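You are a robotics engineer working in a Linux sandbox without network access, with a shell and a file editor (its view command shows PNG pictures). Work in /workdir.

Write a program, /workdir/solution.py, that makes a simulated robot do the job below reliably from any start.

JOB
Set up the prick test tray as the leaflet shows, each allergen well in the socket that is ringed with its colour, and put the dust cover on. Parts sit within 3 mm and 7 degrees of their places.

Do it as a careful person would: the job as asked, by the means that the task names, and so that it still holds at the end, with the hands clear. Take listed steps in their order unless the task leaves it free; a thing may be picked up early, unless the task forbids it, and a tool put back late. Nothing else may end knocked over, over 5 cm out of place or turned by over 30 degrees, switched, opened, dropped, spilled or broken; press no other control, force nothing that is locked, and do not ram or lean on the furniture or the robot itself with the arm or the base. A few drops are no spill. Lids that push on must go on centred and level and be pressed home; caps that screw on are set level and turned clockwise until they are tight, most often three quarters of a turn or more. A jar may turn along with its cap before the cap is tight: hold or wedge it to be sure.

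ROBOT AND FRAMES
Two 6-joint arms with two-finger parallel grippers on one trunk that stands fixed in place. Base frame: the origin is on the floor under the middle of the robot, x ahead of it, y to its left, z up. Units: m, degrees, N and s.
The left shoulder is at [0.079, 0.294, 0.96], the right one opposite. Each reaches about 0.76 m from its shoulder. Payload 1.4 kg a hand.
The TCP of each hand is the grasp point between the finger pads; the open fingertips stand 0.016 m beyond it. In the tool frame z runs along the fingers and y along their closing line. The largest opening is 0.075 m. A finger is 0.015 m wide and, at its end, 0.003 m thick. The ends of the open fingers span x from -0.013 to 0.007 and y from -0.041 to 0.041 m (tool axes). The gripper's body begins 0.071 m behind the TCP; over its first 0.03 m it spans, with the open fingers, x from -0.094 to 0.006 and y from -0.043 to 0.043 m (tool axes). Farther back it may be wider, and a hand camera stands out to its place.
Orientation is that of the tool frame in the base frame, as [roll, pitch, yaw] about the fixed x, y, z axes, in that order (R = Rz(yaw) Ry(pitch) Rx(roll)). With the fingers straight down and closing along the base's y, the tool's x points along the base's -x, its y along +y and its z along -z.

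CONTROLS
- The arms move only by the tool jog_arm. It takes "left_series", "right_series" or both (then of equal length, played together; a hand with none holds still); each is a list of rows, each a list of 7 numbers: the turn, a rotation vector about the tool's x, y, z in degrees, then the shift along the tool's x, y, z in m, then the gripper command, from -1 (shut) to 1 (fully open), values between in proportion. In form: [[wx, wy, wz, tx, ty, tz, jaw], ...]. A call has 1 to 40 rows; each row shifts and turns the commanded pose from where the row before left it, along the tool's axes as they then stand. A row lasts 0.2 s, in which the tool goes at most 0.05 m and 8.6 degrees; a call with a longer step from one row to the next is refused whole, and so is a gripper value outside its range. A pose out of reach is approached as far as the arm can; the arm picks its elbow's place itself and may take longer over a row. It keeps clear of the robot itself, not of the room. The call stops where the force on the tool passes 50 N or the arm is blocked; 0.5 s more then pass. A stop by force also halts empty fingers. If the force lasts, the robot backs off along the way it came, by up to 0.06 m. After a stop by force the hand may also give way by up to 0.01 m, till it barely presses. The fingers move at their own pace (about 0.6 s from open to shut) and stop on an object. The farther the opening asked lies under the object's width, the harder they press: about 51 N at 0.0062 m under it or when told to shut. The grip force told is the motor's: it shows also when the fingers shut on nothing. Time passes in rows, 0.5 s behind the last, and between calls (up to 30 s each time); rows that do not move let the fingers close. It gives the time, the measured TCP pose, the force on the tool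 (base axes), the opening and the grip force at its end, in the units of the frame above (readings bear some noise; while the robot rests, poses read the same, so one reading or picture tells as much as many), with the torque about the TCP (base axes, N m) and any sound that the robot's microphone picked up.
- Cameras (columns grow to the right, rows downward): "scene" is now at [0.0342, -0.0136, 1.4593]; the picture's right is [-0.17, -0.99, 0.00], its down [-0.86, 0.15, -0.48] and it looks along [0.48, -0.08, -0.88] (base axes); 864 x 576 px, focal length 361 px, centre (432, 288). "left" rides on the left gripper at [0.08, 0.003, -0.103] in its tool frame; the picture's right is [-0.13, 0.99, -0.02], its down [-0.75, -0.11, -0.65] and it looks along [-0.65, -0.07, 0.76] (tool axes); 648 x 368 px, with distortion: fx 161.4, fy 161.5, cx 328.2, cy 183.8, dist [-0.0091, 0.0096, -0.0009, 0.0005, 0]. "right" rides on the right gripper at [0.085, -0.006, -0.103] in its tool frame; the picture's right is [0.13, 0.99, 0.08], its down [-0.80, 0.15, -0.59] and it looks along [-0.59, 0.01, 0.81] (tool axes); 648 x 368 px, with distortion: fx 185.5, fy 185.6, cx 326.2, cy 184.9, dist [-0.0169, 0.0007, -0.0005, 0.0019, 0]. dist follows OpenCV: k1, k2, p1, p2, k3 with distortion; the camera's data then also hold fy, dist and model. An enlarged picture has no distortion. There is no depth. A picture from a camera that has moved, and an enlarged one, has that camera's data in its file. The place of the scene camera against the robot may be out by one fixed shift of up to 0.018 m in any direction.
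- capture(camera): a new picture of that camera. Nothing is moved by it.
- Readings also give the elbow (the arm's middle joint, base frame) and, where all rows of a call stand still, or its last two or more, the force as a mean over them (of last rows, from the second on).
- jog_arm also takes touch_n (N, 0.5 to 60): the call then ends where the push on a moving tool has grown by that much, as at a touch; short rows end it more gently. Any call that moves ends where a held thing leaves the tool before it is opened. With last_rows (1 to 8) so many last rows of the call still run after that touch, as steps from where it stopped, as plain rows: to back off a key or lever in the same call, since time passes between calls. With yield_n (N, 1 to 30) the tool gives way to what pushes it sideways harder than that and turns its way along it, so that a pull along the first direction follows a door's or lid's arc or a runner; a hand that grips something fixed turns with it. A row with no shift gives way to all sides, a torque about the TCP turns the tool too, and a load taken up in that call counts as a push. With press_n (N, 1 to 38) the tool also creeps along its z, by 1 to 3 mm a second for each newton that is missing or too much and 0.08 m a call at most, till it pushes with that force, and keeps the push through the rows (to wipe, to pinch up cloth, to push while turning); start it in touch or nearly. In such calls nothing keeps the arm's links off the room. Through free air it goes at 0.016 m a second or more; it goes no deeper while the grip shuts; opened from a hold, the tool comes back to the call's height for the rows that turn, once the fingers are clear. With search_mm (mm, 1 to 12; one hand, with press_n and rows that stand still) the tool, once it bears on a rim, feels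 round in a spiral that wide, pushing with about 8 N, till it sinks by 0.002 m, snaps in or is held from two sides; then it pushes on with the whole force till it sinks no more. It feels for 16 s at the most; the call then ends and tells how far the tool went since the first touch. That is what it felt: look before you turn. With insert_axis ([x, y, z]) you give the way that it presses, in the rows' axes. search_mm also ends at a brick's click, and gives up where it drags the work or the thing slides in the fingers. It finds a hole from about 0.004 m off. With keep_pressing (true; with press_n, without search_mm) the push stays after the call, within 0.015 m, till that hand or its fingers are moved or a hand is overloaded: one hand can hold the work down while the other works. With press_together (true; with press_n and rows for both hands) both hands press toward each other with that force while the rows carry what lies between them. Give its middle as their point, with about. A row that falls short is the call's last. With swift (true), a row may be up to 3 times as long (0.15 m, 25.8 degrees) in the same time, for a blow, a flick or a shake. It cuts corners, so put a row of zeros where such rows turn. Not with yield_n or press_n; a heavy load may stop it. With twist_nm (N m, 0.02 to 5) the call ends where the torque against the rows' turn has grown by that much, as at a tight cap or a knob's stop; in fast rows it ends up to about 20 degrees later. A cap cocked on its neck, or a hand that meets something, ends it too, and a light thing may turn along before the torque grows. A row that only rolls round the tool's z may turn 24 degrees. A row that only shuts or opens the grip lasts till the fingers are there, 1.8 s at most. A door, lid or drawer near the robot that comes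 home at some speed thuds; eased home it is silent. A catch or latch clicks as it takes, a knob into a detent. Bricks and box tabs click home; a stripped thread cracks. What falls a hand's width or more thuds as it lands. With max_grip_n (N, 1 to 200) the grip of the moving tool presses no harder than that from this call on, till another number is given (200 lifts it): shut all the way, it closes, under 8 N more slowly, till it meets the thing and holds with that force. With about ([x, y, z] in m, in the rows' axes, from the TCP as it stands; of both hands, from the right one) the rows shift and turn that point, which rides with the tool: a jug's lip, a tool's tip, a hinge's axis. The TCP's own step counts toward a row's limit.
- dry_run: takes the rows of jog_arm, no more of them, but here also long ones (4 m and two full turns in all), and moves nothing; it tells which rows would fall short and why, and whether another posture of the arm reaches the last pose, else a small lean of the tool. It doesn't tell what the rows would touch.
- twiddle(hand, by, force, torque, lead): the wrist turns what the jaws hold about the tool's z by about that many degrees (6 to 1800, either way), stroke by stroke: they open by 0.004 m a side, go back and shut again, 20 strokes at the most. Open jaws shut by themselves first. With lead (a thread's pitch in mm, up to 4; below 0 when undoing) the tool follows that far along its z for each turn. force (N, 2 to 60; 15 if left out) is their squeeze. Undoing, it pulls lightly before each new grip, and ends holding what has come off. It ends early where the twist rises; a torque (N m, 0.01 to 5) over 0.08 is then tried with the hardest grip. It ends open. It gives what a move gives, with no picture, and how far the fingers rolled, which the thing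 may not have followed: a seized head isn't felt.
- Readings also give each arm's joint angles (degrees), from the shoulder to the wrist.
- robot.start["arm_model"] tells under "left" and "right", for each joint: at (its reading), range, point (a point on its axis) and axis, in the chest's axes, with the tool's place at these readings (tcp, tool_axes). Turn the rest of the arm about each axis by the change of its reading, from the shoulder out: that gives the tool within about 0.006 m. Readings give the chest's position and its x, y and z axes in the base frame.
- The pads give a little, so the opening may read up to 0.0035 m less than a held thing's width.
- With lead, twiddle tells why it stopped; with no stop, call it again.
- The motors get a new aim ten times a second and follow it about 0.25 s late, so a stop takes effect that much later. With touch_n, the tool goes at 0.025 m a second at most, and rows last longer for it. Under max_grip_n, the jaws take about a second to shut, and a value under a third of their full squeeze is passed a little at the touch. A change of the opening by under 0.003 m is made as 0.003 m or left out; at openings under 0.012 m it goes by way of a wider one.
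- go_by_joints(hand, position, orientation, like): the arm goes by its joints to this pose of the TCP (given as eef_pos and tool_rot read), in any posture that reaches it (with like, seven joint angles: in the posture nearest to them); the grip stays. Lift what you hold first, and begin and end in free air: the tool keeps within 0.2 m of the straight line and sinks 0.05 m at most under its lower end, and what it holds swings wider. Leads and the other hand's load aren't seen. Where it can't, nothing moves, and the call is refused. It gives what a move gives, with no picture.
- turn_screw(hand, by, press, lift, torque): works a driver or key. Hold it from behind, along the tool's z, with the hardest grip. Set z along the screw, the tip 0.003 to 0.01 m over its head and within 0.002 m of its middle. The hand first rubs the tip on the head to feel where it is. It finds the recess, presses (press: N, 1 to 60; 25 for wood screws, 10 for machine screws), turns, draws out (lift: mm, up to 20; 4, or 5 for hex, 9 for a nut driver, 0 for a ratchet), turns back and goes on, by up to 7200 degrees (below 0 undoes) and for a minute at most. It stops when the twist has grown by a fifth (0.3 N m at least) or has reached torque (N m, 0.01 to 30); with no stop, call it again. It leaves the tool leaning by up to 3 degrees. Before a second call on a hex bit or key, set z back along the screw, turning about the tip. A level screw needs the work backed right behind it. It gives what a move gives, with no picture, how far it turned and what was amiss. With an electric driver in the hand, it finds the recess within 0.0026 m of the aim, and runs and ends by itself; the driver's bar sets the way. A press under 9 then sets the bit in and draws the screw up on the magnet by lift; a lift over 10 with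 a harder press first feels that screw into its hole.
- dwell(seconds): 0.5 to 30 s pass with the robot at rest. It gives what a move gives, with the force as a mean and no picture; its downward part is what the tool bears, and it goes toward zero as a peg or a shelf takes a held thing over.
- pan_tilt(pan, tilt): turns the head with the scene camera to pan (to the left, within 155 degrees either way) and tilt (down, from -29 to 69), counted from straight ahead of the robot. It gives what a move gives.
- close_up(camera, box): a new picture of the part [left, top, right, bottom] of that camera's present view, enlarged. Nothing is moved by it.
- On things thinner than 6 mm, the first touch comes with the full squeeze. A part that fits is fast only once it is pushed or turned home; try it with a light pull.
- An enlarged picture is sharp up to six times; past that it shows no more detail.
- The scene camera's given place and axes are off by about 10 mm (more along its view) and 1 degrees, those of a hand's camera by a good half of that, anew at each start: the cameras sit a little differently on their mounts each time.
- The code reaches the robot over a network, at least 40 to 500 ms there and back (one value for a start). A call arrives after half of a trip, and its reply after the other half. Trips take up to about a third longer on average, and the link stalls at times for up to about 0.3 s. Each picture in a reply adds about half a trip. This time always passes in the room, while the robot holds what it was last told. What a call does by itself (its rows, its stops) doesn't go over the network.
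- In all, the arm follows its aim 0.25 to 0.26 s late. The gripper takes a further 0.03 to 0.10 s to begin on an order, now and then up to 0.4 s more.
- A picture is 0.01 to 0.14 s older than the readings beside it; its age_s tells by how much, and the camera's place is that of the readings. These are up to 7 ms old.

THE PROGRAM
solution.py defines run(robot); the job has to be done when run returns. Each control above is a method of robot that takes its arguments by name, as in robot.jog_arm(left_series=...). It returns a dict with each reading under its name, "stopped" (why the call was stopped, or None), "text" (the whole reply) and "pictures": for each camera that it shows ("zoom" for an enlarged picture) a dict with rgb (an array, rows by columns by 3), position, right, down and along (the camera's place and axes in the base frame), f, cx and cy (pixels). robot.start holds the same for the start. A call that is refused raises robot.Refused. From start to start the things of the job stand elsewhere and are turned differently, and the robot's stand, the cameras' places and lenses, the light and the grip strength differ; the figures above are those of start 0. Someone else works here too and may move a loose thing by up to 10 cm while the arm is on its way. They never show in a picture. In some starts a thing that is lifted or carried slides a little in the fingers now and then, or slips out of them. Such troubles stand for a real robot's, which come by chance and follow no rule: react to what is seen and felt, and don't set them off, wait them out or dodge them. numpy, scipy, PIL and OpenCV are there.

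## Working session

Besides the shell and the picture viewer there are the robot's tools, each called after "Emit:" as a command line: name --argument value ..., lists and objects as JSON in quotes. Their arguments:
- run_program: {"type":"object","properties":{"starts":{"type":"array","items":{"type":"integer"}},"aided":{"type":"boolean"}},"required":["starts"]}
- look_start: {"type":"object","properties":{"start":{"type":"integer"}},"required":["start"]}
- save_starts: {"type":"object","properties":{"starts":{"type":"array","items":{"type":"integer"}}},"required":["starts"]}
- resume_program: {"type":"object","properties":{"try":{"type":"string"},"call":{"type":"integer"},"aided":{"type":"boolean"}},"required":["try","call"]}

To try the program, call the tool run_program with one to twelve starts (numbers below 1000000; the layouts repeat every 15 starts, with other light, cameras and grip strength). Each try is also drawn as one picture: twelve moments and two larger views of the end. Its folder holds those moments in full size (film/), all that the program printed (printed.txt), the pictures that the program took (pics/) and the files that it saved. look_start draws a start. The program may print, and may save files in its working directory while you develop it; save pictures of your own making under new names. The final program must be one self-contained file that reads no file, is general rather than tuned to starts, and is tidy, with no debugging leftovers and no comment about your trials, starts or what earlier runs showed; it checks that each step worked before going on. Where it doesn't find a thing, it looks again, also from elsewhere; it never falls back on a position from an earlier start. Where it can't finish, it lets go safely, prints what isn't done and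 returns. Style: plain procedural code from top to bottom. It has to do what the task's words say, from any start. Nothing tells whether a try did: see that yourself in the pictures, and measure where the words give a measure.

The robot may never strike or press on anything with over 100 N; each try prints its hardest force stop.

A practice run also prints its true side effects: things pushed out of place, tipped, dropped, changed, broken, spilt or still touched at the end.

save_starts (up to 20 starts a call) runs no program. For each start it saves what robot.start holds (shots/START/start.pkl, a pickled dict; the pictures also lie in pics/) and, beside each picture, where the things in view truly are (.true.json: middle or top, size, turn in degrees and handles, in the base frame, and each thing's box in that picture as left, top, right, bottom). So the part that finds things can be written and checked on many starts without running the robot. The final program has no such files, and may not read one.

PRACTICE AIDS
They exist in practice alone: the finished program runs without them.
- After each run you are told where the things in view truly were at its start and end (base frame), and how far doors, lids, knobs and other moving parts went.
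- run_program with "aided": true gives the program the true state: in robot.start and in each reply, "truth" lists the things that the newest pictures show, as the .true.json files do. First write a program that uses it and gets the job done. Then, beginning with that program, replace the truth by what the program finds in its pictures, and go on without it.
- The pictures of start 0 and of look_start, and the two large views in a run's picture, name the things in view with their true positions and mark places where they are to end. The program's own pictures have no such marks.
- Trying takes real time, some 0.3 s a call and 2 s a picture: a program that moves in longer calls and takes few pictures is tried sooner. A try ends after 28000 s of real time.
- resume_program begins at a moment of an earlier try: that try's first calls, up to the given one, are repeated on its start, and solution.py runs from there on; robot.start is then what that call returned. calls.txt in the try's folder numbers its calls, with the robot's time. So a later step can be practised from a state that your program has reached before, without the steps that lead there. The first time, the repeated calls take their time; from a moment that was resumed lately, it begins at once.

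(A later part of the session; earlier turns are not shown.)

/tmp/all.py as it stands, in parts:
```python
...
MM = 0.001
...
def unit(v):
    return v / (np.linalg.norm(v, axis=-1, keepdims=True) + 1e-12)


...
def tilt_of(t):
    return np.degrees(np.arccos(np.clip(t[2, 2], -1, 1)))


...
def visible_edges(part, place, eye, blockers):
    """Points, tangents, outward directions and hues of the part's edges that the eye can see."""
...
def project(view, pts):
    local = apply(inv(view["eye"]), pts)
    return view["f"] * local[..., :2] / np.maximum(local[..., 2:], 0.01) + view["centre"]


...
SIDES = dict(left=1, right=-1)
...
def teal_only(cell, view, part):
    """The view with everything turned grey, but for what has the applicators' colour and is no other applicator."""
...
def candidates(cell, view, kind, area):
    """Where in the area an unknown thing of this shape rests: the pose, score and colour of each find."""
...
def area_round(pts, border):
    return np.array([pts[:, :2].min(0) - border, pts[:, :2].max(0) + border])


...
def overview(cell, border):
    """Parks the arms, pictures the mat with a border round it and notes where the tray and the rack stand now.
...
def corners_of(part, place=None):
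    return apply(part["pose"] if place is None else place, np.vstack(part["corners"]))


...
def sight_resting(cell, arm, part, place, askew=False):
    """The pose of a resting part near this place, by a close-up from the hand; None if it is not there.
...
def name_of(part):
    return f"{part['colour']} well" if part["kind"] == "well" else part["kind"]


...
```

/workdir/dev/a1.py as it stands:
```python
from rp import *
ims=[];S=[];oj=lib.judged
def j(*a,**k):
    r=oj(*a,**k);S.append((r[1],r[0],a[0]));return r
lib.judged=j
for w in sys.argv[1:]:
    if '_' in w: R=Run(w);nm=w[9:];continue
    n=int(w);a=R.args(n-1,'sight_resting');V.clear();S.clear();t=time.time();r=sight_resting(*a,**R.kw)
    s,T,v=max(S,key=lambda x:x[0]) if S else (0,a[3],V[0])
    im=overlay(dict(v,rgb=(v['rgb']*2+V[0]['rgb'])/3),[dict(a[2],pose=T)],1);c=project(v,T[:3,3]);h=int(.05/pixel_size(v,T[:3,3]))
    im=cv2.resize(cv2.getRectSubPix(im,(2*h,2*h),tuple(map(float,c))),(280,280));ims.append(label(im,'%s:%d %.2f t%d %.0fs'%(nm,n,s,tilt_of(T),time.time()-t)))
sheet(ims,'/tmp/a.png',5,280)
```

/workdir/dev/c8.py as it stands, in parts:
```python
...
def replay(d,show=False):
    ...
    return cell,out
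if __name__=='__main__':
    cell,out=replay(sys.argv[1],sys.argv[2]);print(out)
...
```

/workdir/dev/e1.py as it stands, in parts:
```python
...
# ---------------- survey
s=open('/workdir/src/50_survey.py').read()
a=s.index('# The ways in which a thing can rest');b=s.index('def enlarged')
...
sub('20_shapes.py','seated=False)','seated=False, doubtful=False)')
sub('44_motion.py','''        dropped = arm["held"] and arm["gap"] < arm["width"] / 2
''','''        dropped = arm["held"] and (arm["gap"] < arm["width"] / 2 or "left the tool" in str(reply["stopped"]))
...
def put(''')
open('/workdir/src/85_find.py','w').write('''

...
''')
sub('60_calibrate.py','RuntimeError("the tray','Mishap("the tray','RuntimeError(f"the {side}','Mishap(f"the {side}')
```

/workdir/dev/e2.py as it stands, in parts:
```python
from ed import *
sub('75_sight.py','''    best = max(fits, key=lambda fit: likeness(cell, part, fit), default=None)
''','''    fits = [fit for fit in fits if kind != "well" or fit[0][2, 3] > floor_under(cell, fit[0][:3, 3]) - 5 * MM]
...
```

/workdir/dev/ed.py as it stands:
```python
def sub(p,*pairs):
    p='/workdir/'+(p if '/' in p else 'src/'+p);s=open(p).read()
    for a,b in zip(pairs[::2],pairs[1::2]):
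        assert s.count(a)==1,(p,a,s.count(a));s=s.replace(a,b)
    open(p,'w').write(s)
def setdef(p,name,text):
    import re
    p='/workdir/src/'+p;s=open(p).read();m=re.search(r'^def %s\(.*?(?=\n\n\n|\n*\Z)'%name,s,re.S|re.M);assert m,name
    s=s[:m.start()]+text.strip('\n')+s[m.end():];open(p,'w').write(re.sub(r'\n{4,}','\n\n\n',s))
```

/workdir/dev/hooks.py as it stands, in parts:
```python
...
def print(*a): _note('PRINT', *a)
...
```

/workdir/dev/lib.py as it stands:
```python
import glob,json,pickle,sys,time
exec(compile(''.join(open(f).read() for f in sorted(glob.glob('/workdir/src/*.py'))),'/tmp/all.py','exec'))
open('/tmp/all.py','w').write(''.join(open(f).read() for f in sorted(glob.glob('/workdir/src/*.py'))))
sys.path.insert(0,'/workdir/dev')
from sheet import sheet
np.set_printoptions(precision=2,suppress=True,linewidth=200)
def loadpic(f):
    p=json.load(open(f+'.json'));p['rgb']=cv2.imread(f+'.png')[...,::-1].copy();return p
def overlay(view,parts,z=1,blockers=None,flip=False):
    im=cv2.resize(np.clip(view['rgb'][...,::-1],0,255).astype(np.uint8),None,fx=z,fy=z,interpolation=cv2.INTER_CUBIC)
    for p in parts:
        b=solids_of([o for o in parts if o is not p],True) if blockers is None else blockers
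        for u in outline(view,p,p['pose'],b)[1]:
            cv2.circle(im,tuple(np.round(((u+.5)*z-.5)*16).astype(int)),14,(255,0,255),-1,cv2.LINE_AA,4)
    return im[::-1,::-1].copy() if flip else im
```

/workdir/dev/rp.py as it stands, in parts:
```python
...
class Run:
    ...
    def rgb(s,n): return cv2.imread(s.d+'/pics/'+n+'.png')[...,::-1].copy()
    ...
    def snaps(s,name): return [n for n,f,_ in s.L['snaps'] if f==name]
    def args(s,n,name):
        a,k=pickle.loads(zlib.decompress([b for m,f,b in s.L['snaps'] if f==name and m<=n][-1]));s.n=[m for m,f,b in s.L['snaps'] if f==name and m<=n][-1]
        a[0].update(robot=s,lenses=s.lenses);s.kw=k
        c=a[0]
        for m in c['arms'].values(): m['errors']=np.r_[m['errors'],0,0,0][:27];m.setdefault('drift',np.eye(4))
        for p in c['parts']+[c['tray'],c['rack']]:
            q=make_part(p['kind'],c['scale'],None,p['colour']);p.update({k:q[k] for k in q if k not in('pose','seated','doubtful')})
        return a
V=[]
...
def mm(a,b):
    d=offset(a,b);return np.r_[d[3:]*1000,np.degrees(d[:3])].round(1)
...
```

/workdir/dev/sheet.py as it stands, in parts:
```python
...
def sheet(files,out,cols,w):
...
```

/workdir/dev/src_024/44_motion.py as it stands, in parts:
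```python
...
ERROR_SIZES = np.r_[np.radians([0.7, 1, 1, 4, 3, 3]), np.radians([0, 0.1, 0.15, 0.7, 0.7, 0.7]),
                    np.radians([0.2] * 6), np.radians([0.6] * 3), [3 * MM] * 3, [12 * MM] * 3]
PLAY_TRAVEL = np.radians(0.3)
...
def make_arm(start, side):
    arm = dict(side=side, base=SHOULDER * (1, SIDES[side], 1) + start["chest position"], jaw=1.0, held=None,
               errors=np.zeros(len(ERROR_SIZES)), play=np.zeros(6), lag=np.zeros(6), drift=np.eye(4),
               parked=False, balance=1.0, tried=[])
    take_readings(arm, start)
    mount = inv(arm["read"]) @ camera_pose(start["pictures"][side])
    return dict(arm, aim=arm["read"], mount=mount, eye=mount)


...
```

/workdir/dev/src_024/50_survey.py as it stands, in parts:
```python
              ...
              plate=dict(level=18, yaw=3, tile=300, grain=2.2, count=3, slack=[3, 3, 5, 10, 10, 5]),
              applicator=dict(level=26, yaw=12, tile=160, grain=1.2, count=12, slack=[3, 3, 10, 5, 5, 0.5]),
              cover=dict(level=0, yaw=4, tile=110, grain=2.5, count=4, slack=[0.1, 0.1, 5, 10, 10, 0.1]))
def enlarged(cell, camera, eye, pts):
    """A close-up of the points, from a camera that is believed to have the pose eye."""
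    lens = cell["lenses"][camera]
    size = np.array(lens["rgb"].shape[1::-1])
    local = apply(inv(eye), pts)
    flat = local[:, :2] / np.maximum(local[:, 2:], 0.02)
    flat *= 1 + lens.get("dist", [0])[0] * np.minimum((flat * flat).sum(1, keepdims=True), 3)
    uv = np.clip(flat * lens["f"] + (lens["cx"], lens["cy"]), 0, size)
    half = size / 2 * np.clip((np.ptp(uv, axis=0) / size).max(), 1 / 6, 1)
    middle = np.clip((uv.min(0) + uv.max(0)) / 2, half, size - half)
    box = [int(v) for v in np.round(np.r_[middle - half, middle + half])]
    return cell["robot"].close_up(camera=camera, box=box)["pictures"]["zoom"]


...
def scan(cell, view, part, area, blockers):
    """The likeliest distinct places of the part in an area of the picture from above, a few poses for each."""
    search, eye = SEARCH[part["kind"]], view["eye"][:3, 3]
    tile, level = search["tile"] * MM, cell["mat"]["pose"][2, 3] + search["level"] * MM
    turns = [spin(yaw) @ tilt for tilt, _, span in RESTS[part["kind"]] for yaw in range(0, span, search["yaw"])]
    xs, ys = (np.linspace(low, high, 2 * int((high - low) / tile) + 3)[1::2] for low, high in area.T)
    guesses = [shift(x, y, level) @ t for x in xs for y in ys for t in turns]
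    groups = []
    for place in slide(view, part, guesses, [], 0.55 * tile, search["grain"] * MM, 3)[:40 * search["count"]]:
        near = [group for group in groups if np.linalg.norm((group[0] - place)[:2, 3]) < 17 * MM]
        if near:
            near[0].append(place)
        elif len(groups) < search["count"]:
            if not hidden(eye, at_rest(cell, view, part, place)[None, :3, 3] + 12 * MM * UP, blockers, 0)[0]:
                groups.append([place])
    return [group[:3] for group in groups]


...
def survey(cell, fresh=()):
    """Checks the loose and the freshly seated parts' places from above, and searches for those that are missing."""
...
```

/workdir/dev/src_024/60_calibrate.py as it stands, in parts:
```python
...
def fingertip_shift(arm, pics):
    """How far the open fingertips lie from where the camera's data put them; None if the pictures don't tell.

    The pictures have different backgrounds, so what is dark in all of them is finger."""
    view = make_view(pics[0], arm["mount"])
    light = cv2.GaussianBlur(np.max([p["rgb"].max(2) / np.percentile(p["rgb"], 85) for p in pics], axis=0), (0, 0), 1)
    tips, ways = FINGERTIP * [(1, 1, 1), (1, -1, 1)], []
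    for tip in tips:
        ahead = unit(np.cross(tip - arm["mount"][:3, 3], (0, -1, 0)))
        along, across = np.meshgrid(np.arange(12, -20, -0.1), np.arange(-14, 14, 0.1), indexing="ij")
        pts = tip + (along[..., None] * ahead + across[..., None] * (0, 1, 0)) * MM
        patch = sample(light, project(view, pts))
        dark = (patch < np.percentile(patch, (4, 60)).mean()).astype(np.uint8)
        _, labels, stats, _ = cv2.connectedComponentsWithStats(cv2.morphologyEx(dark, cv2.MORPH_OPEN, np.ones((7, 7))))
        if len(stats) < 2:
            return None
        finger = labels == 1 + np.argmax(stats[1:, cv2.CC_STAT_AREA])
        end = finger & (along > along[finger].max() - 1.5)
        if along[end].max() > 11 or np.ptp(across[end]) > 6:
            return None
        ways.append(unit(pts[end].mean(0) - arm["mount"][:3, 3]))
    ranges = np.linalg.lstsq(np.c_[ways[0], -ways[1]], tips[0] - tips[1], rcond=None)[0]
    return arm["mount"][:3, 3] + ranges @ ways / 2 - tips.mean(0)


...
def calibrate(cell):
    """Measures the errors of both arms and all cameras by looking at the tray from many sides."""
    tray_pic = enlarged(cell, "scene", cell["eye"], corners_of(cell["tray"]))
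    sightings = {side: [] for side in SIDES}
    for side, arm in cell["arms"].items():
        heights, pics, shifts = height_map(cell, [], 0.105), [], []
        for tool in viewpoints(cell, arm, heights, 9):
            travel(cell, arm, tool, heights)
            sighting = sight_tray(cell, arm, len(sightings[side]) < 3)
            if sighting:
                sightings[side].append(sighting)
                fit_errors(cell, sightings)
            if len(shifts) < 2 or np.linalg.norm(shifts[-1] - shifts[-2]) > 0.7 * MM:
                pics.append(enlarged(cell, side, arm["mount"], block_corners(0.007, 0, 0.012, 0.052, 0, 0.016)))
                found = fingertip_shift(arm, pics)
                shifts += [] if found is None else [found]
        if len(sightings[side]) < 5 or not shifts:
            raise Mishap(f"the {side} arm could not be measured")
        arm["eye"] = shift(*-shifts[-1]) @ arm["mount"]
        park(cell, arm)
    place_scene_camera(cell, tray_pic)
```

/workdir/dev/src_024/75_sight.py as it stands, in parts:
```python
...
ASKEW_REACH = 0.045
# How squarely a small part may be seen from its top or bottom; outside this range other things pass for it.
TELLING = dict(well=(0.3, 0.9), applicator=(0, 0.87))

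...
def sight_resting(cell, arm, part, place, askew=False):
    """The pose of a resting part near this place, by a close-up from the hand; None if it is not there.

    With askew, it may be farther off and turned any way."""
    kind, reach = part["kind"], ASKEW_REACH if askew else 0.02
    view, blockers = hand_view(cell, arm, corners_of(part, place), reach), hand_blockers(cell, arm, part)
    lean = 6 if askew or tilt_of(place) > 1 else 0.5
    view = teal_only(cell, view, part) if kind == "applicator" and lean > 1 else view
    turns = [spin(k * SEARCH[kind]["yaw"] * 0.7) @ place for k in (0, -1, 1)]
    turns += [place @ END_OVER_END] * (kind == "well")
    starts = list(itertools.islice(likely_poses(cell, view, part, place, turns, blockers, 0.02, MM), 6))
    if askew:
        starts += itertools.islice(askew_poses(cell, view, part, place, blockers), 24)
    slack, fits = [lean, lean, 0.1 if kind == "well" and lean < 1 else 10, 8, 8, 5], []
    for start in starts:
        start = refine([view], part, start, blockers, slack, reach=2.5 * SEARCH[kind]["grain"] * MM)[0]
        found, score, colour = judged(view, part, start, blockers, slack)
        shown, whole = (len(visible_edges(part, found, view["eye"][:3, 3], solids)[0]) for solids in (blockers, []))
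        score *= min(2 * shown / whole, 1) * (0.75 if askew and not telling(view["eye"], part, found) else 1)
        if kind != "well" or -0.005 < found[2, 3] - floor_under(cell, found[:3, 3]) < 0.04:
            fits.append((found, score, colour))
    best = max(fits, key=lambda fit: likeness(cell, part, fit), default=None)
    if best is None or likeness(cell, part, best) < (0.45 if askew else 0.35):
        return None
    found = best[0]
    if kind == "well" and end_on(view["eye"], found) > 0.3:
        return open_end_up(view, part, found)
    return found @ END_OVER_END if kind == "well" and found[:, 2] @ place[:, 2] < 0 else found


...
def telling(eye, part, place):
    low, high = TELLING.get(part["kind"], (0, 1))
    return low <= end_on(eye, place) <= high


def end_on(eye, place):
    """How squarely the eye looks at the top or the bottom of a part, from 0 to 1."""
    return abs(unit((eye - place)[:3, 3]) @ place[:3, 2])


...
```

```bash
cd /workdir/dev; python3 - <<'E'
from ed import *
sub('60_calibrate.py','np.arange(12, -20, -0.1), np.arange(-14, 14, 0.1)','np.arange(28, -34, -0.1), np.arange(-22, 22, 0.1)',
'np.percentile(patch, (4, 60))','np.percentile(patch, (1, 70))','along[end].max() > 11','along[end].max() > 27','0.012, 0.052, 0, 0.016','0.012, 0.062, 0, 0.016')
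sub('44_motion.py','[3 * MM] * 3, [12 * MM] * 3','[5.5 * MM] * 3, [12 * MM] * 3')
E
cat > q.py <<'E'
from c8 import *
from multiprocessing import Pool
def one(d):
    cell,out=replay(d);R=Run(d);o=d[1:3]+' '+d[9:]
    old=R.args(R.snaps('survey')[0],'survey')[0] if R.snaps('survey') else cell
    for s,a in cell['arms'].items(): o+=' %s %s n%d/%d'%(((a['eye']-a['mount'])[:3,3]*1000).round() if old is cell else '',((a['eye']-old['arms'][s]['eye'])[:3,3]*1000).round(1),sum(x[:2]==(s[0],'tip') and x[2] is not None for x in out),sum(x[:2]==(s[0],'tip') for x in out))
    return o+' scale %.3f'%(cell['scale']/old['scale'])
def one2(d):
    # fingertip only, on the logged fingertip pictures
    R=Run(d);st=dict(R.L['start'],pictures=R.lenses);o=d[1:3]+' '+d[9:]
    end=R.snaps('survey')[0] if R.snaps('survey') else 56
    old=R.args(end,'survey')[0] if R.snaps('survey') else None
    for s in SIDES:
        a=make_arm(st,s);N=[i for i in range(1,end) if R.calls[i][0]=='close_up' and R.calls[i-1][0]=='close_up' and R.calls[i][1]['camera']==s]
        pics=[dict(R.calls[i][2]['pictures']['zoom'],rgb=R.rgb(R.file[i+1])) for i in N]
        ref=(old['arms'][s]['mount']-old['arms'][s]['eye'])[:3,3] if old else 0
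        S=[fingertip_shift(a,pics[:k+1]) for k in range(len(pics))]
        o+=' | '+' '.join('-' if x is None else '%.1f'%(np.linalg.norm(x-ref)*1000) for x in S)
    return o
if __name__=='__main__': print('\n'.join(Pool(2).map(one2,[os.path.basename(d) for d in sorted(glob.glob('/workdir/runs/02[134]_*'))])))
E
python3 q.py
```

```text
21 18 | 0.1 0.1 | 0.1 0.1
21 22 | - 0.1 0.1 | - 0.1 0.1
21 24 | - 0.1 0.1 | 0.1 0.1
21 27 | 0.1 0.1 | - - - - 0.1 0.1
21 29 | 0.1 0.1 | 0.1 0.1
21 36 | 0.0 0.0 | 29.4 0.1
21 40 | - 22.7 0.1 0.1 | - 0.2 0.1
21 45 | - 0.1 0.1 | 0.1 0.1
23 10 | 0.1 0.1 | 0.1 0.1
23 12 | 0.1 0.1 | - - - 0.2 0.1
23 13 | 1.1 0.1 0.1 | - 0.1
23 14 | - 0.1 0.1 | - 0.1
23 2 | 0.1 0.1 | 0.3 0.1
23 3 | 0.4 0.1 | 0.1 0.1
23 7 | 0.1 0.1 | 0.2 0.1
23 8 | - 0.1 | 32.3 0.1
24 60 | - 0.0 0.1 | 0.1 0.1
24 61 | 0.1 0.1 | 0.0 0.1
24 64 | 20.5 0.1 0.1 | 0.5 0.1
24 65 | - 4.9 4.8 | 34.0 11.4 11.3 11.3 11.3 11.3 11.3 11.3 11.3
24 66 | 19.2 0.1 | - 0.1 0.1
24 69 | 26.2 0.1 0.1 | 0.1 0.1
24 70 | 0.1 0.1 | 0.1 0.1
24 71 | - 0.1 0.1 | - 0.1 0.1
```

```bash
cd /workdir/dev; python3 - <<'E'
from ed import *
sub('60_calibrate.py','if len(shifts) < 2 or np.linalg.norm(shifts[-1] - shifts[-2]) > 0.7 * MM:','if len(shifts) < 3 or np.linalg.norm(shifts[-1] - shifts[-3]) > 0.7 * MM:')
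E
for s in 61 69; do grep -n -B3 -A2 'applicator: it does not lie' ../runs/024_start$s/log.txt | grep -v 'approach\|set_aim' | cut -d- -f2- | sed 's/  */ /g' | cut -c1-140 | head -16; echo; done
```

```text
 397 == applicator left 1/41>-91/40 w23 c0.8 0.25 t=938
 401 resting appl=0.55 None
259: 401 PRINT applicator: it does not lie as it was seen
 403 lift [-1. 2.7 37.4 0.5 0.3 0.1] gap 38.20
-
 406 == applicator right 0/37>88/40 w23 c0.8 2.13 t=963
 412 resting appl=0.44 None
267: 412 PRINT applicator: it does not lie as it was seen
 414 lift [ 0.1 0. 45.5 -0. -0. -0. ] gap 38.10
-
 466 == applicator right 0/41>88/40 w23 c0.8 0.19 t=1127
 472 resting appl=0.48 None
313: 472 PRINT applicator: it does not lie as it was seen
 474 lift [ 0.9 0.6 47.6 0. -0.2 0. ] gap 38.10

 406 == applicator right 2/41>91/40 w23 c0.8 2.03 t=901
 410 resting appl=0.52 None
266: 410 PRINT applicator: it does not lie as it was seen
 412 lift [ 2.7 0.3 50.5 -0. -0.9 0. ] gap 37.10
```

```bash
cd /workdir/dev; cat > q.py <<'E'
from rp import *
S=[];oj=lib.judged
def j(view,part,place,blockers,slack,reach=2.5*MM):
    r=oj(view,part,place,blockers,slack,reach);S.append((r,[len(visible_edges(part,r[0],view['eye'][:3,3],b)[0]) for b in (blockers,[])],blockers));return r
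lib.judged=j
ims=[]
for d,n in (('024_start61',401),('024_start61',412),('024_start61',472),('024_start69',410)):
    R=Run(d);a=R.args(n-1,'sight_resting');V.clear();S.clear();r=sight_resting(*a,**R.kw);cell,arm,part,place=a
    (T,s,c),k,bl=max(S,key=lambda x:x[0][1]);print(n,round(s,2),k,mm(place,T))
    im=overlay(V[0],[dict(part,pose=T)],1);ims.append(im)
sheet(ims,'/tmp/a.png',2,520)
E
python3 q.py
```

```text
401 0.55 [33, 151] [  6.3  -0.6 -17.7  -0.1   6.7   0.2]
412 0.44 [29, 149] [  4.    1.9 -11.3  -0.5   0.8  -3.8]
472 0.48 [32, 151] [ 10.3  -1.2 -18.8  -0.6   0.1  -0.9]
410 0.52 [34, 150] [  9.1   1.7 -17.5   1.7   1.1   3.2]
```

View /tmp/a.png

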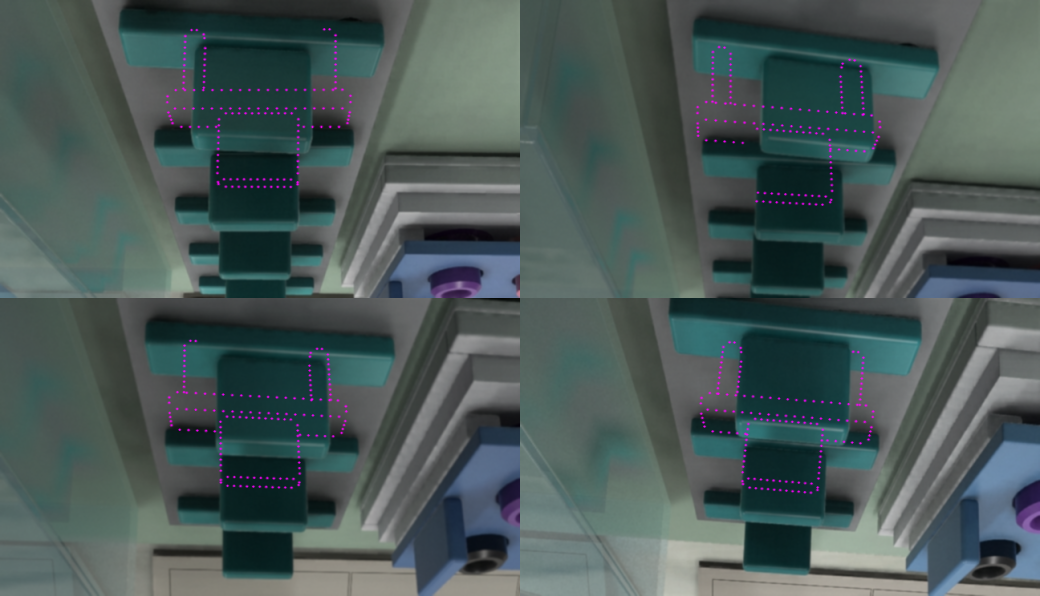

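```bash
cd /workdir/dev; python3 - <<'E'
from ed import *
sub('75_sight.py','''    lean = 6 if askew or tilt_of(place) > 1 else 0.5
    view = teal_only(cell, view, part) if kind == "applicator" and lean > 1 else view
''','''    lean, fallen = 6 if askew or tilt_of(place) > 1 else 0.5, askew or tilt_of(place) > 12
    view = teal_only(cell, view, part) if kind == "applicator" and fallen else view
''','''        score *= min(2 * shown / whole, 1) * (0.75 if askew and not telling(view["eye"], part, found) else 1)
''','''        if askew:
            score *= min(2 * shown / whole, 1) * (1 if telling(view["eye"], part, found) else 0.75)
''')
E
sed -i 's/print(n,round(s,2),k,mm(place,T))/print(n,round(s,2),k,mm(place,T),tilt_of(place),r is not None and mm(place,r),[(round(x[0][1],2),x[1][0]) for x in S])/' q.py; python3 q.py; grep -h 'resting appl' ../runs/021_*/log.txt | awk '{print $3}' | sort | head -8 | tr '\n' ' '
```

```text
401 0.73 [84, 151] [-2.2 -1.6  1.2 -0.8  5.  -1. ] 1.296559290089781 [-2.2 -1.6  1.2 -0.8  5.  -1. ] [(0.69, 83), (0.69, 83), (0.69, 83), (0.69, 83), (0.73, 84), (0.69, 83)]
412 0.65 [95, 151] [-0.5  4.6  3.9  1.9 -2.7  0.5] 3.424994426844688 [-0.5  4.6  3.9  1.9 -2.7  0.5] [(0.65, 95), (0.51, 81), (0.65, 95), (0.65, 95), (0.65, 95), (0.65, 95)]
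472 0.71 [81, 151] [ 0.  -0.3  0.2  0.2  1.3 -0.4] 1.2296007496836003 [ 0.  -0.3  0.2  0.2  1.3 -0.4] [(0.71, 81), (0.71, 81), (0.71, 81), (0.45, 66), (0.71, 81), (0.45, 66)]
410 0.74 [78, 151] [-1.3  0.9 -1.4 -1.3  1.8 -1.5] 1.8120596480564974 [-1.3  0.9 -1.4 -1.3  1.8 -1.5] [(0.74, 76), (0.74, 78), (0.46, 59), (0.5, 60), (0.47, 63), (0.74, 77)]
appl=0.66 appl=0.66 appl=0.69 appl=0.71 appl=0.71 appl=0.71 appl=0.71 appl=0.72 
```

```bash
cd /workdir/dev; python3 - <<'E'
from ed import *
sub('50_survey.py','count=12, slack=[3, 3, 10, 5, 5, 0.5]','count=12, slack=[0.3, 0.3, 10, 5, 5, 0.5]')
E
cat > s6.py <<'E'
"""replay first survey of runs; compare with logged result"""
from rp import *
from multiprocessing import Pool
W=[];op=lib.promise
def pr(cell,part,fit):
    r=op(cell,part,fit);W.append((id(part),id(fit[0]),r));return r
lib.promise=pr
def one(d):
    R=Run(d)
    if not R.snaps('survey'): return ''
    old=R.args(min(R.snaps('plan_move')+R.snaps('find')),'plan_move' if not R.snaps('find') or R.snaps('plan_move')[0]<R.snaps('find')[0] else 'find')[0]
    cell=R.args(R.snaps('survey')[0],'survey')[0];W.clear();survey(cell);o=d[1:3]+' '+d[9:];w={}
    for p in cell['parts']:
        if p['pose'] is None: o+=' MISSING '+name_of(p);continue
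        x=[r for a,b,r in W if a==id(p) and b==id(p['pose'])][0];w[p['kind']]=min(w.get(p['kind'],(9,)),(round(x,2),p['colour'] if p['kind']=='well' else ''))
        e=min([np.linalg.norm((p['pose']-q['pose'])[:3,3]) for q in old['parts'] if name_of(q)==name_of(p) and q['pose'] is not None],default=1)
        if e>.002 or (p['kind']=='applicator' and tilt_of(p['pose'])>1): o+=' %s %.0fmm t%.0f'%(name_of(p),e*1000,tilt_of(p['pose']))
    return o+' | '+' '.join('%s %.2f%s'%(k[:4],*v) for k,v in w.items())
if __name__=='__main__': print('\n'.join(Pool(2).map(one,sys.argv[1:],1)))
E
time python3 s6.py $(cd ../runs; ls -d 021_* 024_*)
```

```text
21 18 | well 0.72blue plat 0.90 appl 0.80 cove 0.86
21 22 | well 0.70red plat 0.88 appl 0.84 cove 0.83
21 24 | well 0.71yellow plat 0.90 appl 0.75 cove 0.76
21 27 | well 0.76orange plat 0.90 appl 0.78 cove 0.76
21 29 | well 0.68orange plat 0.89 appl 0.67 cove 0.75
21 36 | well 0.70red plat 0.93 appl 0.75 cove 0.87
21 40 | well 0.64blue plat 0.88 appl 0.81 cove 0.75
21 45 | well 0.66white plat 0.94 appl 0.74 cove 0.70
24 60 | well 0.66white plat 0.94 appl 0.74 cove 0.71
24 61 | well 0.72red plat 0.95 appl 0.74 cove 0.80
24 64 | well 0.75white plat 0.90 appl 0.75 cove 0.77

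24 66 applicator 0mm t90 | well 0.72green plat 0.95 appl 0.32 cove 0.76
24 69 | well 0.78orange plat 0.90 appl 0.63 cove 0.67
24 70 | well 0.49blue plat 0.87 appl 0.80 cove 0.70
24 71 | well 0.76orange plat 0.95 appl 0.73 cove 0.79
real	3m26.440s
user	6m21.730s
sys	0m0.667s
```

```bash
cd /workdir/dev; grep -n 'cover' ../runs/024_start66/log.txt | head -3 | cut -c1-60; awk '$1>=715' ../runs/024_start66/log.txt | sed -n '/== cover/,$p' | grep -v 'set_aim\|survey\|approach\|follow' | sed 's/  */ /g' | cut -c1-150 | head -50
```

```text
456: 685 == cover right 81/40>-4/40 w41 c0.8  0.22 t=1648
506: 749 PRINT cover: it did not go into its seat
509: 751 == cover right held>-3/44 w41 c0.0  0.21 t=1809
 751 == cover right held>-3/44 w41 c0.0 0.21 t=1809
 754 hold cove=0.72 dhold [-0.5 -0. -0.3 0.1 -0.6 -0. ] tray=0.45 drift [-1.7 -2.6 -1.2 -0. ]
 759 hold cove=0.76 dhold [ 0.5 -0. 0.3 -0.1 0.7 -0. ] tray=0.46 drift [-3.2 -1.5 0.2 -0.2] miss [ 1.4 -0.5 8.8 0.1 0.6 0.2]
 764 hold cove=0.81 dhold [-0.1 -0. -0. -0. -0. -0. ] tray=0.44 drift [-4.4 -1.3 0.1 -0.3] miss [-0.7 -0.7 10.7 -0.1 -0.1 0.2]
 765 lower [ 1.6 0.4 9.2 0. -0.7 0.3] F [-0.3 0.1 2. ]
 766 hold cove=0.77 dhold [ 0. 0. -0. 0.1 0. 0. ] tray=0.43 drift [-4.6 -1.4 -0.2 -0.4] miss [ 2.7 0.7 9.6 -0. -0.6 0.4]
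 767 lift [-2.5 -1.6 9.3 -0.3 0.8 -0.3] gap 40.60
 769 hold cove=0.79 dhold [ 0. -0.1 -0.1 -0. 0.1 -0.1] tray=0.44 drift [-3.7 -2.1 0.1 -0.5] miss [-0.7 0.5 11. 0.1 0.3 0.2]
 770 lower [ 2.2 -0.7 9.4 -0.3 -0.9 0.2] F [0.9 0.3 3.3]
 771 hold cove=0.76 dhold [ 0. 0. 0. 0.1 -0.1 0.1] tray=0.44 drift [-3.4 -3.3 -0.1 -0.6] miss [ 3.2 0.1 9.8 -0.3 -1. 0.2]
 772 lift [-3.6 0.2 8.3 -0.2 1. -0.5] gap 40.60
 776 hold cove=0.76 dhold [-0.1 0. -0. -0. 0.1 -0.1] tray=0.46 drift [-3.6 -1.2 0.2 -0.9] miss [ 0.5 -2.3 11.5 -0.2 0.1 0.5]
 781 hold cove=0.69 dhold [ 3.5 -0.7 3.7 -0.3 -0.4 -0.9] tray=0.44 drift [-3.4 -1.8 -0.4 -1. ] miss [ 1.5 1.4 9.9 -0.3 -1. 1.2]
 786 hold cove=0.83 dhold [ 0. -0.1 0.2 0. 0. -0.1] tray=0.45 drift [-3.6 -1.9 -0.1 -1.1] miss [-0.8 -1.7 11.3 -0.3 0.1 0. ]
 790 hold cove=0.81 dhold [ 0. -0. 0. -0. 0. -0.] tray=0.45 drift [-3.6 -1.9 -0.3 -1.2] miss [-0.6 -0.8 11.9 -0. 0.1 0.2]
 791 lower [ 2.4 -0.1 9.1 -0.1 -1. -0.2] F [ 0.6 1. -0.2]
 792 hold cove=0.76 dhold [ 0.1 -0. -0. -0. 0.1 -0.1] tray=0.44 drift [-4. -1.6 -0.6 -1.2] miss [ 4.9 0.1 9.8 -0.1 -1.1 -0.1]
 793 lift [-2.4 -1.9 9.2 -0.4 1.1 -0.2] gap 40.20
 798 hold cove=0.79 dhold [-0. -0. -0. 0. 0. 0.] tray=0.46 drift [-4. -1.5 -0.1 -1.1] miss [ 1.3 -0.1 12.9 0. -0.1 -0.1]
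 800 hold cove=0.78 dhold [-0. 0. -0. 0. 0. 0.] tray=0.45 drift [-3.7 -1.8 -0.2 -1.2] miss [-0.1 -0.3 12.1 0.1 -0.1 -0.1]
 801 lower [ 0.4 0.4 2.2 0.2 -0.5 0. ] F [0. 1. 0.2]
 802 lower [ 0.4 0.4 4. 0.1 -0.5 0.1] F [-0.9 0.1 -0.4]
 803 hold cove=0.78 dhold [ 0.1 -0.1 0. -0.1 0. -0.1] tray=0.42 drift [-4.2 -2. 0. -1.2] miss [ 0.8 -0. 1.8 0.2 -0.5 0.1]
 805 lift [ 2.6 2.6 45.2 0.5 -1.1 -0.3] gap 61.10
 806 tray=0.34 drift [-3.1 -0.9 1.6 -1.2]
 806 seated tray=0.34 cove=0.85 [ 0.8 0. 1.6 0.1 -0.6 0.4]
 814 PRINT The tray is set up and covered.
```

```bash
cd /workdir/dev; cat > k1.py <<'E'
"""pecks per kind: miss before each lowering and whether it sank"""
import re,glob,sys,numpy as np
kind=sys.argv[1]
for f in sorted(sum([glob.glob('/workdir/runs/%s_*/log.txt'%r) for r in sys.argv[2:]],[])):
    L=open(f).read().split('\n');cur=None;o=[];head=''
    for i,l in enumerate(L):
        if '== ' in l:
            cur=l.split()[2]
            if cur==kind: head=' '.join(l.split()[3:5])
        if cur==kind and 'miss' in l and 'lower' in L[i+1]:
            m=[float(x) for x in l.split('miss')[1].strip(' []').split()]
            j=[k for k in range(i+1,i+6) if 'miss' in L[k]]
            if not j: continue
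            e=[float(x) for x in L[j[0]].split('miss')[1].strip(' []').split()]
            o.append('%s(%.1f %.1f %.1f>%.1f %.1f)'%('+' if e[2]<5 else '-',m[0],m[1],m[5],e[0],e[1]))
    if o: print(f.split('/')[3][1:3],f.split('/')[3][9:],head,' '.join(o))
E
python3 k1.py cover 019 021 023 024
```

```text
19 0 right -81/20>8/20 -(0.1 -0.7 -0.1>1.2 0.0) -(0.3 -1.3 -0.1>2.5 0.2) -(-0.9 0.5 -0.1>0.7 1.6) +(-0.6 0.5 0.2>0.7 -0.0)
19 1 right -91/30>-1/30 +(1.1 0.2 -0.1>0.5 0.1)
19 10 right -84/20>6/20 +(-0.3 -1.0 -0.2>1.3 0.6)
19 12 left -90/50>-1/50 +(-0.2 0.8 -0.1>0.5 0.2)
19 2 right 84/20>-2/20 -(-0.3 -0.8 0.2>1.5 -0.7) +(0.1 -0.1 -0.2>-0.6 -0.5)
19 6 left -98/50>-4/50 +(0.1 0.6 0.2>0.7 0.3)
19 8 left -74/40>15/40 +(0.7 0.0 0.1>1.3 0.2)
19 9 right held>1/51 -(0.8 -0.9 -0.0>4.9 1.2) -(0.2 -0.5 0.1>6.4 0.1) -(0.3 -0.2 0.3>4.4 1.1) -(0.4 0.2 0.0>0.3 0.4) -(-0.1 0.2 0.3>0.9 1.2) -(-0.4 -0.6 -0.0>6.0 1.5) +(0.1 1.3 -0.2>1.1 1.6)
21 18 right 85/30>-5/30 -(0.2 -0.8 -0.2>2.4 1.4) +(-0.2 0.2 -0.1>0.4 0.5)
21 22 right 76/10>-9/10 -(0.3 0.4 -0.2>0.7 0.5) +(-0.4 0.1 -0.1>0.0 0.3)
21 24 right held>0/29 -(-0.7 0.8 -0.2>0.9 0.5) +(-0.1 -0.6 -0.2>0.7 -0.1)
21 27 right 0/40>87/40 -(-0.4 0.2 0.1>1.2 0.8) +(0.2 -0.5 -0.4>1.9 0.7)
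21 29 right -72/30>11/30 -(0.8 -0.8 0.0>0.9 -0.1) -(-0.8 0.7 0.2>-0.4 0.7) -(-0.3 -1.5 0.2>1.0 0.3) +(-0.5 -0.2 0.1>-0.1 -0.8)
21 36 right 81/40>-4/40 +(-0.9 0.4 -0.1>0.1 0.0)
21 40 right -83/20>6/20 +(0.5 0.1 0.0>0.7 0.5)
21 45 right -82/30>7/30 +(-0.4 -0.5 -0.0>0.5 0.0)
23 12 right 48/55>-1/40 +(-0.5 -0.2 -0.1>-0.5 -1.1) +(0.2 -0.7 0.0>0.8 0.2)
23 14 right -32/21>11/30 +(0.6 0.2 -0.3>0.7 0.3)
23 2 right 84/30>-2/30 +(1.2 -0.0 -0.0>1.2 0.2)
23 3 left 1/38>-5/40 +(0.2 -0.4 0.1>0.7 0.6)
23 7 right 76/10>-9/10 +(0.2 -0.6 -0.0>0.8 0.1)
23 8 left -75/40>14/40 +(0.5 0.1 -0.0>1.1 0.8)
24 60 right -82/30>7/30 -(0.9 -0.7 -0.0>2.6 0.6) +(-0.8 -0.1 0.0>1.1 1.0)
24 61 left 0/41>-1/30 +(0.1 0.9 0.2>1.3 -0.5)
24 64 right -81/30>8/30 +(0.4 0.7 0.0>-0.1 0.4)
24 66 right held>-3/44 -(0.1 -0.0 -0.3>4.0 0.0) -(0.7 0.5 -0.1>0.8 -0.1) -(-0.2 0.4 0.2>4.5 -0.2) -(-0.1 -0.0 0.1>1.1 -0.1) -(0.4 0.4 -0.1>0.3 1.5) -(-0.8 -0.0 -0.1>3.1 0.9) -(-0.7 -0.7 0.2>2.7 0.7) -(-0.7 0.5 0.2>3.2 0.1) -(-0.6 -0.8 0.2>4.9 0.1) +(-0.1 -0.3 -0.1>0.8 -0.0)
24 69 right -44/21>1/30 -(0.2 0.4 0.1>1.3 0.8) +(-0.2 -1.1 -0.1>0.8 -0.6)
24 71 right -2/30>-14/30 +(-1.2 -0.1 -0.0>1.1 1.0)
```

```bash
cd /workdir/dev; cat > q.py <<'E'
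from rp import *
ims=[]
for d in ('024_start66','024_start69','021_start29'):
    R=Run(d);cell=R.args(R.snaps('survey')[0],'survey')[0];survey(cell);v=cell['last_view'];A=[p for p in cell['parts'] if p['kind']=='applicator'];P=[dict(p) for p in A]
    for p in A: p['pose']=None
    t=teal_only(cell,v,A[0]);c=tuple(map(float,project(v,cell['rack']['pose'][:3,3])))
    ims+=[cv2.getRectSubPix(overlay(x,y,1),(200,400),c) for x,y in ((v,[]),(t,P))]
    print(d,[(round(f[1],2),(f[0][:3,3]*1000).round().tolist()) for f in candidates(cell,v,'applicator',area_round(corners_of(cell['mat']),.08))][:7])
sheet(ims,'/tmp/a.png',6,200)
E
python3 q.py; grep -n 'applicator\|INSPECT appl' ../runs/024_start66/log.txt | sed 's/  */ /g' | cut -c1-120 | head -20
```

```text
024_start66 [(0.78, [523.0, -130.0, 764.0]), (0.79, [490.0, -127.0, 764.0]), (0.79, [423.0, -122.0, 764.0]), (0.79, [456.0, -125.0, 764.0]), (0.31, [470.0, -134.0, 768.0]), (0.29, [439.0, -116.0, 768.0]), (0.3, [404.0, -130.0, 768.0])]
024_start69 [(0.7, [508.0, -258.0, 771.0]), (0.63, [578.0, -256.0, 771.0]), (0.67, [543.0, -257.0, 771.0]), (0.66, [473.0, -259.0, 771.0]), (0.63, [439.0, -260.0, 771.0]), (0.29, [558.0, -250.0, 776.0]), (0.28, [489.0, -252.0, 776.0])]
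021_start29 [(0.71, [520.0, -111.0, 785.0]), (0.68, [414.0, -133.0, 785.0]), (0.73, [485.0, -118.0, 785.0]), (0.67, [379.0, -140.0, 785.0]), (0.74, [450.0, -126.0, 785.0]), (0.27, [465.0, -115.0, 790.0]), (0.26, [395.0, -130.0, 790.0])]
347: 527 == applicator left -3/41>-94/40 w22 c0.8 0.26 t=1283
367: 551 == applicator right -3/31>85/30 w22 c0.3 0.21 t=1337
383: 573 == applicator right -3/31>85/30 w22 c0.3 0.19 t=1384
401: 596 == applicator left -3/31>-94/30 w22 c0.3 0.15 t=1434
406: 605 FAULT applicator [ 421.5 -122.4 805.6]
407: 608 PRINT applicator: it slipped out of the fingers
411: 613 INSPECT appl=0.75 [ 5.6 -1. -18.8 -0.3 1.3 0.9] left [ 426.8 -124.3 764.5] t1 TRUE [ 423. -116. 769.] t0
413: 616 INSPECT appl=0.71 [ -3.7 -0.8 2.5 -0.6 1.8 179.8] left [ 423. -125.2 767. ] t1 TRUE [ 423. -116. 769.] t0
414: 616 == applicator left -3/31>-94/30 w22 c0.3 0.16 t=1483
431: 643 INSPECT appl=0.24 None right [ 470. -134.2 768.1] t88 TRUE [ 389. -115. 769.] t0
434: 651 candidates applicator 12 5.43
436: 654 INSPECT appl=0.83 [-0.4 1. -3. 0.1 3. -0.2] right [ 389.5 -119.2 760.6] t2 TRUE [ 389. -115. 769.] t0
437: 654 == applicator left -93/30>-4/30 w5 c4.3 2.11 t=1578
```

View /tmp/a.png

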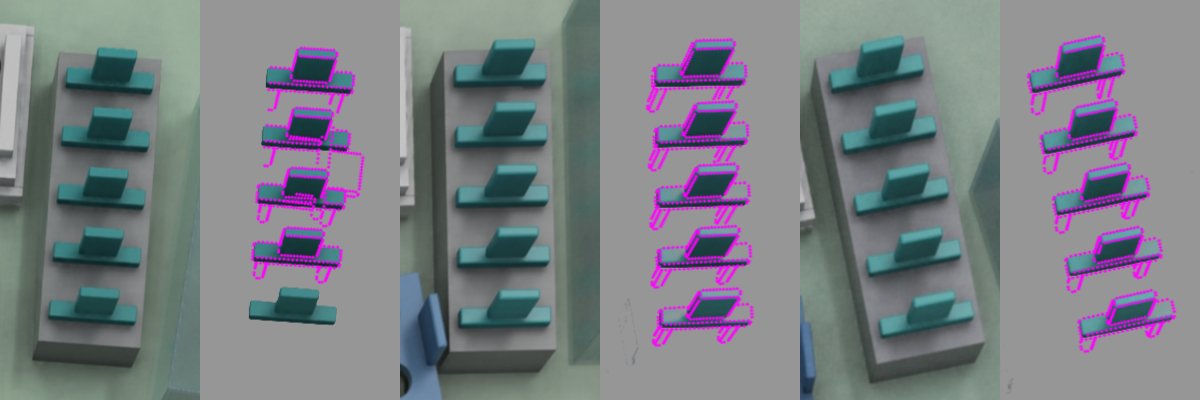

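```bash
cd /workdir/dev; python3 - <<'E'
from ed import *
sub('50_survey.py','search["grain"] * MM, 3)[:40','search["grain"] * MM, 5)[:40')
E
python3 s6.py 024_start66 024_start70 024_start60 021_start40; awk '/FAULT appl/{f=1} f' ../runs/024_start70/log.txt | grep -v 'set_aim\|survey\|approach\|follow\|lift\|lower\|hold ' | sed 's/  */ /g;s/applicator/app/g' | cut -c1-130 | head -36
```

```text
24 66 applicator 34mm t0 | well 0.72green plat 0.95 appl 0.79 cove 0.76
24 70 | well 0.49blue plat 0.87 appl 0.80 cove 0.70
24 60 | well 0.66white plat 0.94 appl 0.74 cove 0.71
21 40 | well 0.64blue plat 0.88 appl 0.81 cove 0.75
 494 FAULT app [436.7 -55.6 859.1]
 497 PRINT app: it slipped out of the fingers
 502 INSPECT appl=0.31 None right [436.3 -54.7 811.3] t0 TRUE [425. 18. 796.] t0
 510 candidates app 12 5.95
 513 INSPECT appl=0.29 None right [434.4 -21.2 782.6] t1 TRUE [425. 18. 796.] t0
 516 INSPECT appl=0.62 [ 9.1 -48.6 -1.1 -56.2 32.5 161.6] right [395.7 -48.6 781.2] t43 TRUE [425. 18. 796.] t0
 519 INSPECT appl=0.59 [ 0.6 -10.3 -1.7 2.7 0.8 2.4] right [396.3 -59. 779.6] t41 TRUE [425. 18. 796.] t0
 519 == app right 99/-17>5/10 w5 c4.0 0.21 t=1231
 523 resting appl=0.44 [ 6.6 -20.4 -2.4 -0.5 4.1 0.9]
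 523 PRINT app: it does not lie as it was seen
 528 INSPECT appl=0.54 [ -2.5 -14.2 -5.8 0.4 -1.8 -5.2] right [393.8 -73.2 773.8] t43 TRUE [ 421. -168. 778.] t0
 531 INSPECT appl=0.60 None right [393.8 -73.2 773.8] t43 TRUE [ 421. -168. 778.] t0
 539 candidates app 12 5.77
 542 INSPECT appl=0.69 [ 3.8 19.3 -3.5 -65.9 36.1 153.8] right [391.1 12.1 778.9] t52 TRUE [425. 18. 796.] t0
 545 INSPECT appl=0.60 [ 5.9 -10.3 -13. -0.6 12.2 1. ] right [397. 1.9 765.9] t42 TRUE [425. 18. 796.] t0
 548 INSPECT appl=0.64 [ -5.1 -30.4 5.7 0.5 -7.8 -8.3] right [391.9 -28.5 771.6] t48 TRUE [425. 18. 796.] t0
 551 INSPECT appl=0.56 [ 5.4 -14. 6.9 2.7 4.7 9.8] right [397.3 -42.5 778.5] t42 TRUE [425. 18. 796.] t0
 554 INSPECT appl=0.66 [ 9.6 -22.3 -16.1 -53.7 34.8 154.1] right [399.2 -50.3 766.3] t44 TRUE [425. 18. 796.] t0
 557 INSPECT appl=0.69 [ 0.4 0.1 8. -3.2 -5.9 6.3] right [399.5 -50.2 774.3] t51 TRUE [425. 18. 796.] t0
 557 == app right 100/-3>5/30 w5 c4.3 2.14 t=1364
 561 resting appl=0.49 [ 5.3 -19.4 -5.2 1.6 9.2 1.2]
 561 PRINT app: it does not lie as it was seen
 566 INSPECT appl=0.47 None right [399.5 -50.2 774.3] t51 TRUE [425. 18. 796.] t0
 574 candidates app 12 5.71
 577 INSPECT appl=0.55 [ -1.1 -24.2 -3.3 44.7 53.6 -149.1] left [388.5 -52.9 779.1] t49 TRUE [425. 18. 796.] t0
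 580 INSPECT appl=0.56 [ 14.4 -24.7 0.5 7.4 -20.7 -4.8] left [402.9 -77.6 779.6] t68 TRUE [ 421. -168. 778.] t0
 585 INSPECT appl=0.62 [-11. 35.3 6. -12.5 30.1 -8.2] right [391.9 -42.3 785.6] t38 TRUE [425. 18. 796.] t0
 588 INSPECT appl=0.68 [ -0.1 13.8 -2.5 5. -11.9 2.3] right [391.7 -28.5 783.1] t50 TRUE [425. 18. 796.] t0
 588 == app left -88/-3>5/30 w5 c4.3 0.21 t=1472
 594 resting appl=0.15 None
 594 PRINT app: it does not lie as it was seen
 599 INSPECT appl=0.61 [ -2. 33.5 -5.5 -25.4 3.9 -15.1] left [389.7 4.9 781.5] t35 TRUE [425. 18. 796.] t0
 602 INSPECT appl=0.31 None left [389.7 4.9 781.5] t35 TRUE [425. 18. 796.] t0
 610 candidates app 12 5.86
 613 INSPECT appl=0.47 None left [447.6 -20.7 782.6] t0 TRUE [425. 18. 796.] t0
 616 INSPECT appl=0.39 None left [432.7 -21.1 782.6] t1 TRUE [425. 18. 796.] t0
```

```bash
cd /workdir/dev; python3 a1.py 024_start70 516 542 588; cp /tmp/a.png /tmp/b.png; cat > q.py <<'E'
from rp import *
R=Run('024_start70');cell=R.args(503,'overview')[0];v,area=overview(cell,.08);p=[p for p in cell['parts'] if p['pose'] is None][0];print(area)
t=teal_only(cell,v,p);ims=[overlay(x,[],1) for x in (v,t)]
for im in ims: cv2.circle(im,tuple(int(x) for x in project(v,np.array([.172,.076,.748]))),50,(255,0,0),2)
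sheet([im[150:,200:1100] for im in ims],'/tmp/a.png',2,420)
a,b=cv2.imread('/tmp/a.png'),cv2.imread('/tmp/b.png');cv2.imwrite('/tmp/a.png',np.vstack([a,b[:,:840]]))
E
python3 q.py; awk '$1>616' ../runs/024_start70/log.txt | grep -c INSPECT;  awk '$1>497' ../runs/024_start70/log.txt | grep 'TRUE \[1[67]' | head -3
```

```text
[[ 0.13 -0.43]
 [ 0.64  0.35]]
71
 658   INSPECT appl=0.57 [ 31.8  -5.  -16.1  -6.1  49.8  72.4] left [325.1 321.9 728.1] t53 TRUE [170.  76. 748.] t95
 661   INSPECT appl=0.42 None left [325.1 321.9 728.1] t53 TRUE [170.  76. 748.] t95
 737   INSPECT appl=0.52 None left [321.2 344.1 744.2] t88 TRUE [170.  76. 748.] t95
```

View /tmp/a.png

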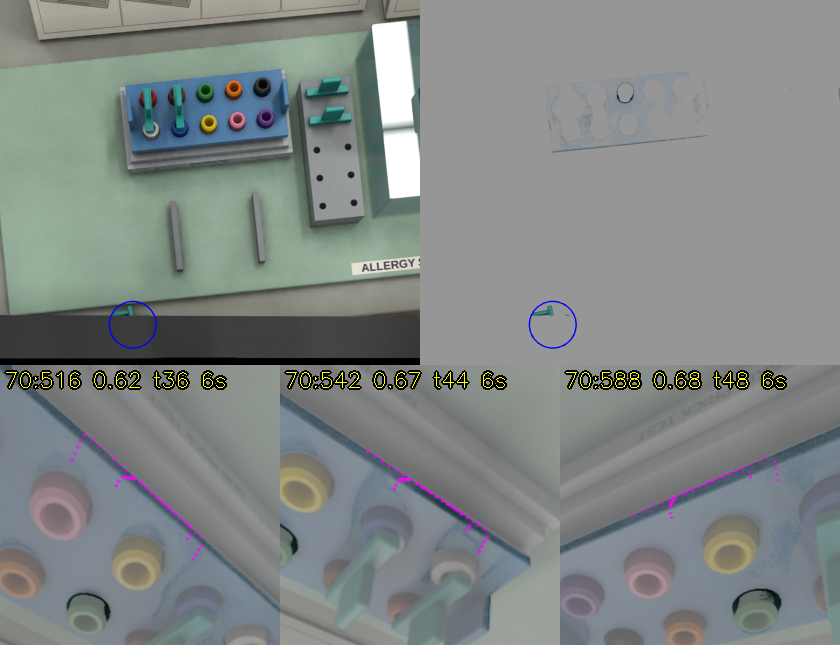

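```bash
cd /workdir/dev; python3 - <<'E'
from ed import *
setdef('75_sight.py','end_on','''def squareness(eye, part, place):
    """How squarely the eye faces an applicator's flat side, or the top or bottom of another part, from 0 to 1."""
    return abs(unit((eye - place)[:3, 3]) @ place[:3, 0 if part["kind"] == "applicator" else 2])
''')
sub('75_sight.py','''# How squarely a small part may be seen from its top or bottom; outside this range other things pass for it.
TELLING = dict(well=(0.3, 0.9), applicator=(0, 0.87))''','''# How squarely a small part has to be seen; outside this range, sockets and straight edges can pass for it.
TELLING = dict(well=(0.3, 0.9), applicator=(0.3, 1))''','low <= end_on(eye, place)','low <= squareness(eye, part, place)','end_on(view["eye"], found) > 0.3','squareness(view["eye"], part, found) > 0.3')
sub('85_find.py','end_on(eye, place)','squareness(eye, part, place)')
E
grep -n end_on ../src/*; python3 w7.py 024_start70 024_start60 024_start64 024_start71 023_start10 023_start14 023_start2 023_start8 | cut -c1-80 | awk '{k=($1 ~ /start70/ && $6=="None")} k{n++} !k{print} END{print n" now None in 70"}' | head -40
```

```text
131
024_start70:531 appl old None new t25 true (269, 95)
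024_start70:635 appl old t29 new t19 true (235, 95)
024_start70:670 appl old t5 new t70 true (259, 95)
024_start70:929 appl old t108 new t44 true (281, 95)
024_start70:956 appl old None new t40 true (269, 95)
024_start70:1018 appl old t46 new t36 true (265, 95)
024_start70:1100 appl old t53 new t42 true (288, 95)
024_start64:478 appl old t100 new None true (27, 94)
024_start64:481 appl old t84 new t95 true (7, 94)
024_start64:499 appl old t94 new t54 true (8, 95)
024_start71:496 appl old t0 new t42 true (2, 0)
023_start10:532 appl old t111 new t48 true (11, 113)
023_start10:571 appl old t100 new t86 true (6, 95)
023_start10:632 appl old t95 new t21 true (10, 95)
023_start14:674 appl old t41 new t103 true (3, 95)
023_start14:686 appl old t96 new t73 true (8, 95)
023_start14:704 appl old t87 new t45 true (9, 95)
 now None in 70
```

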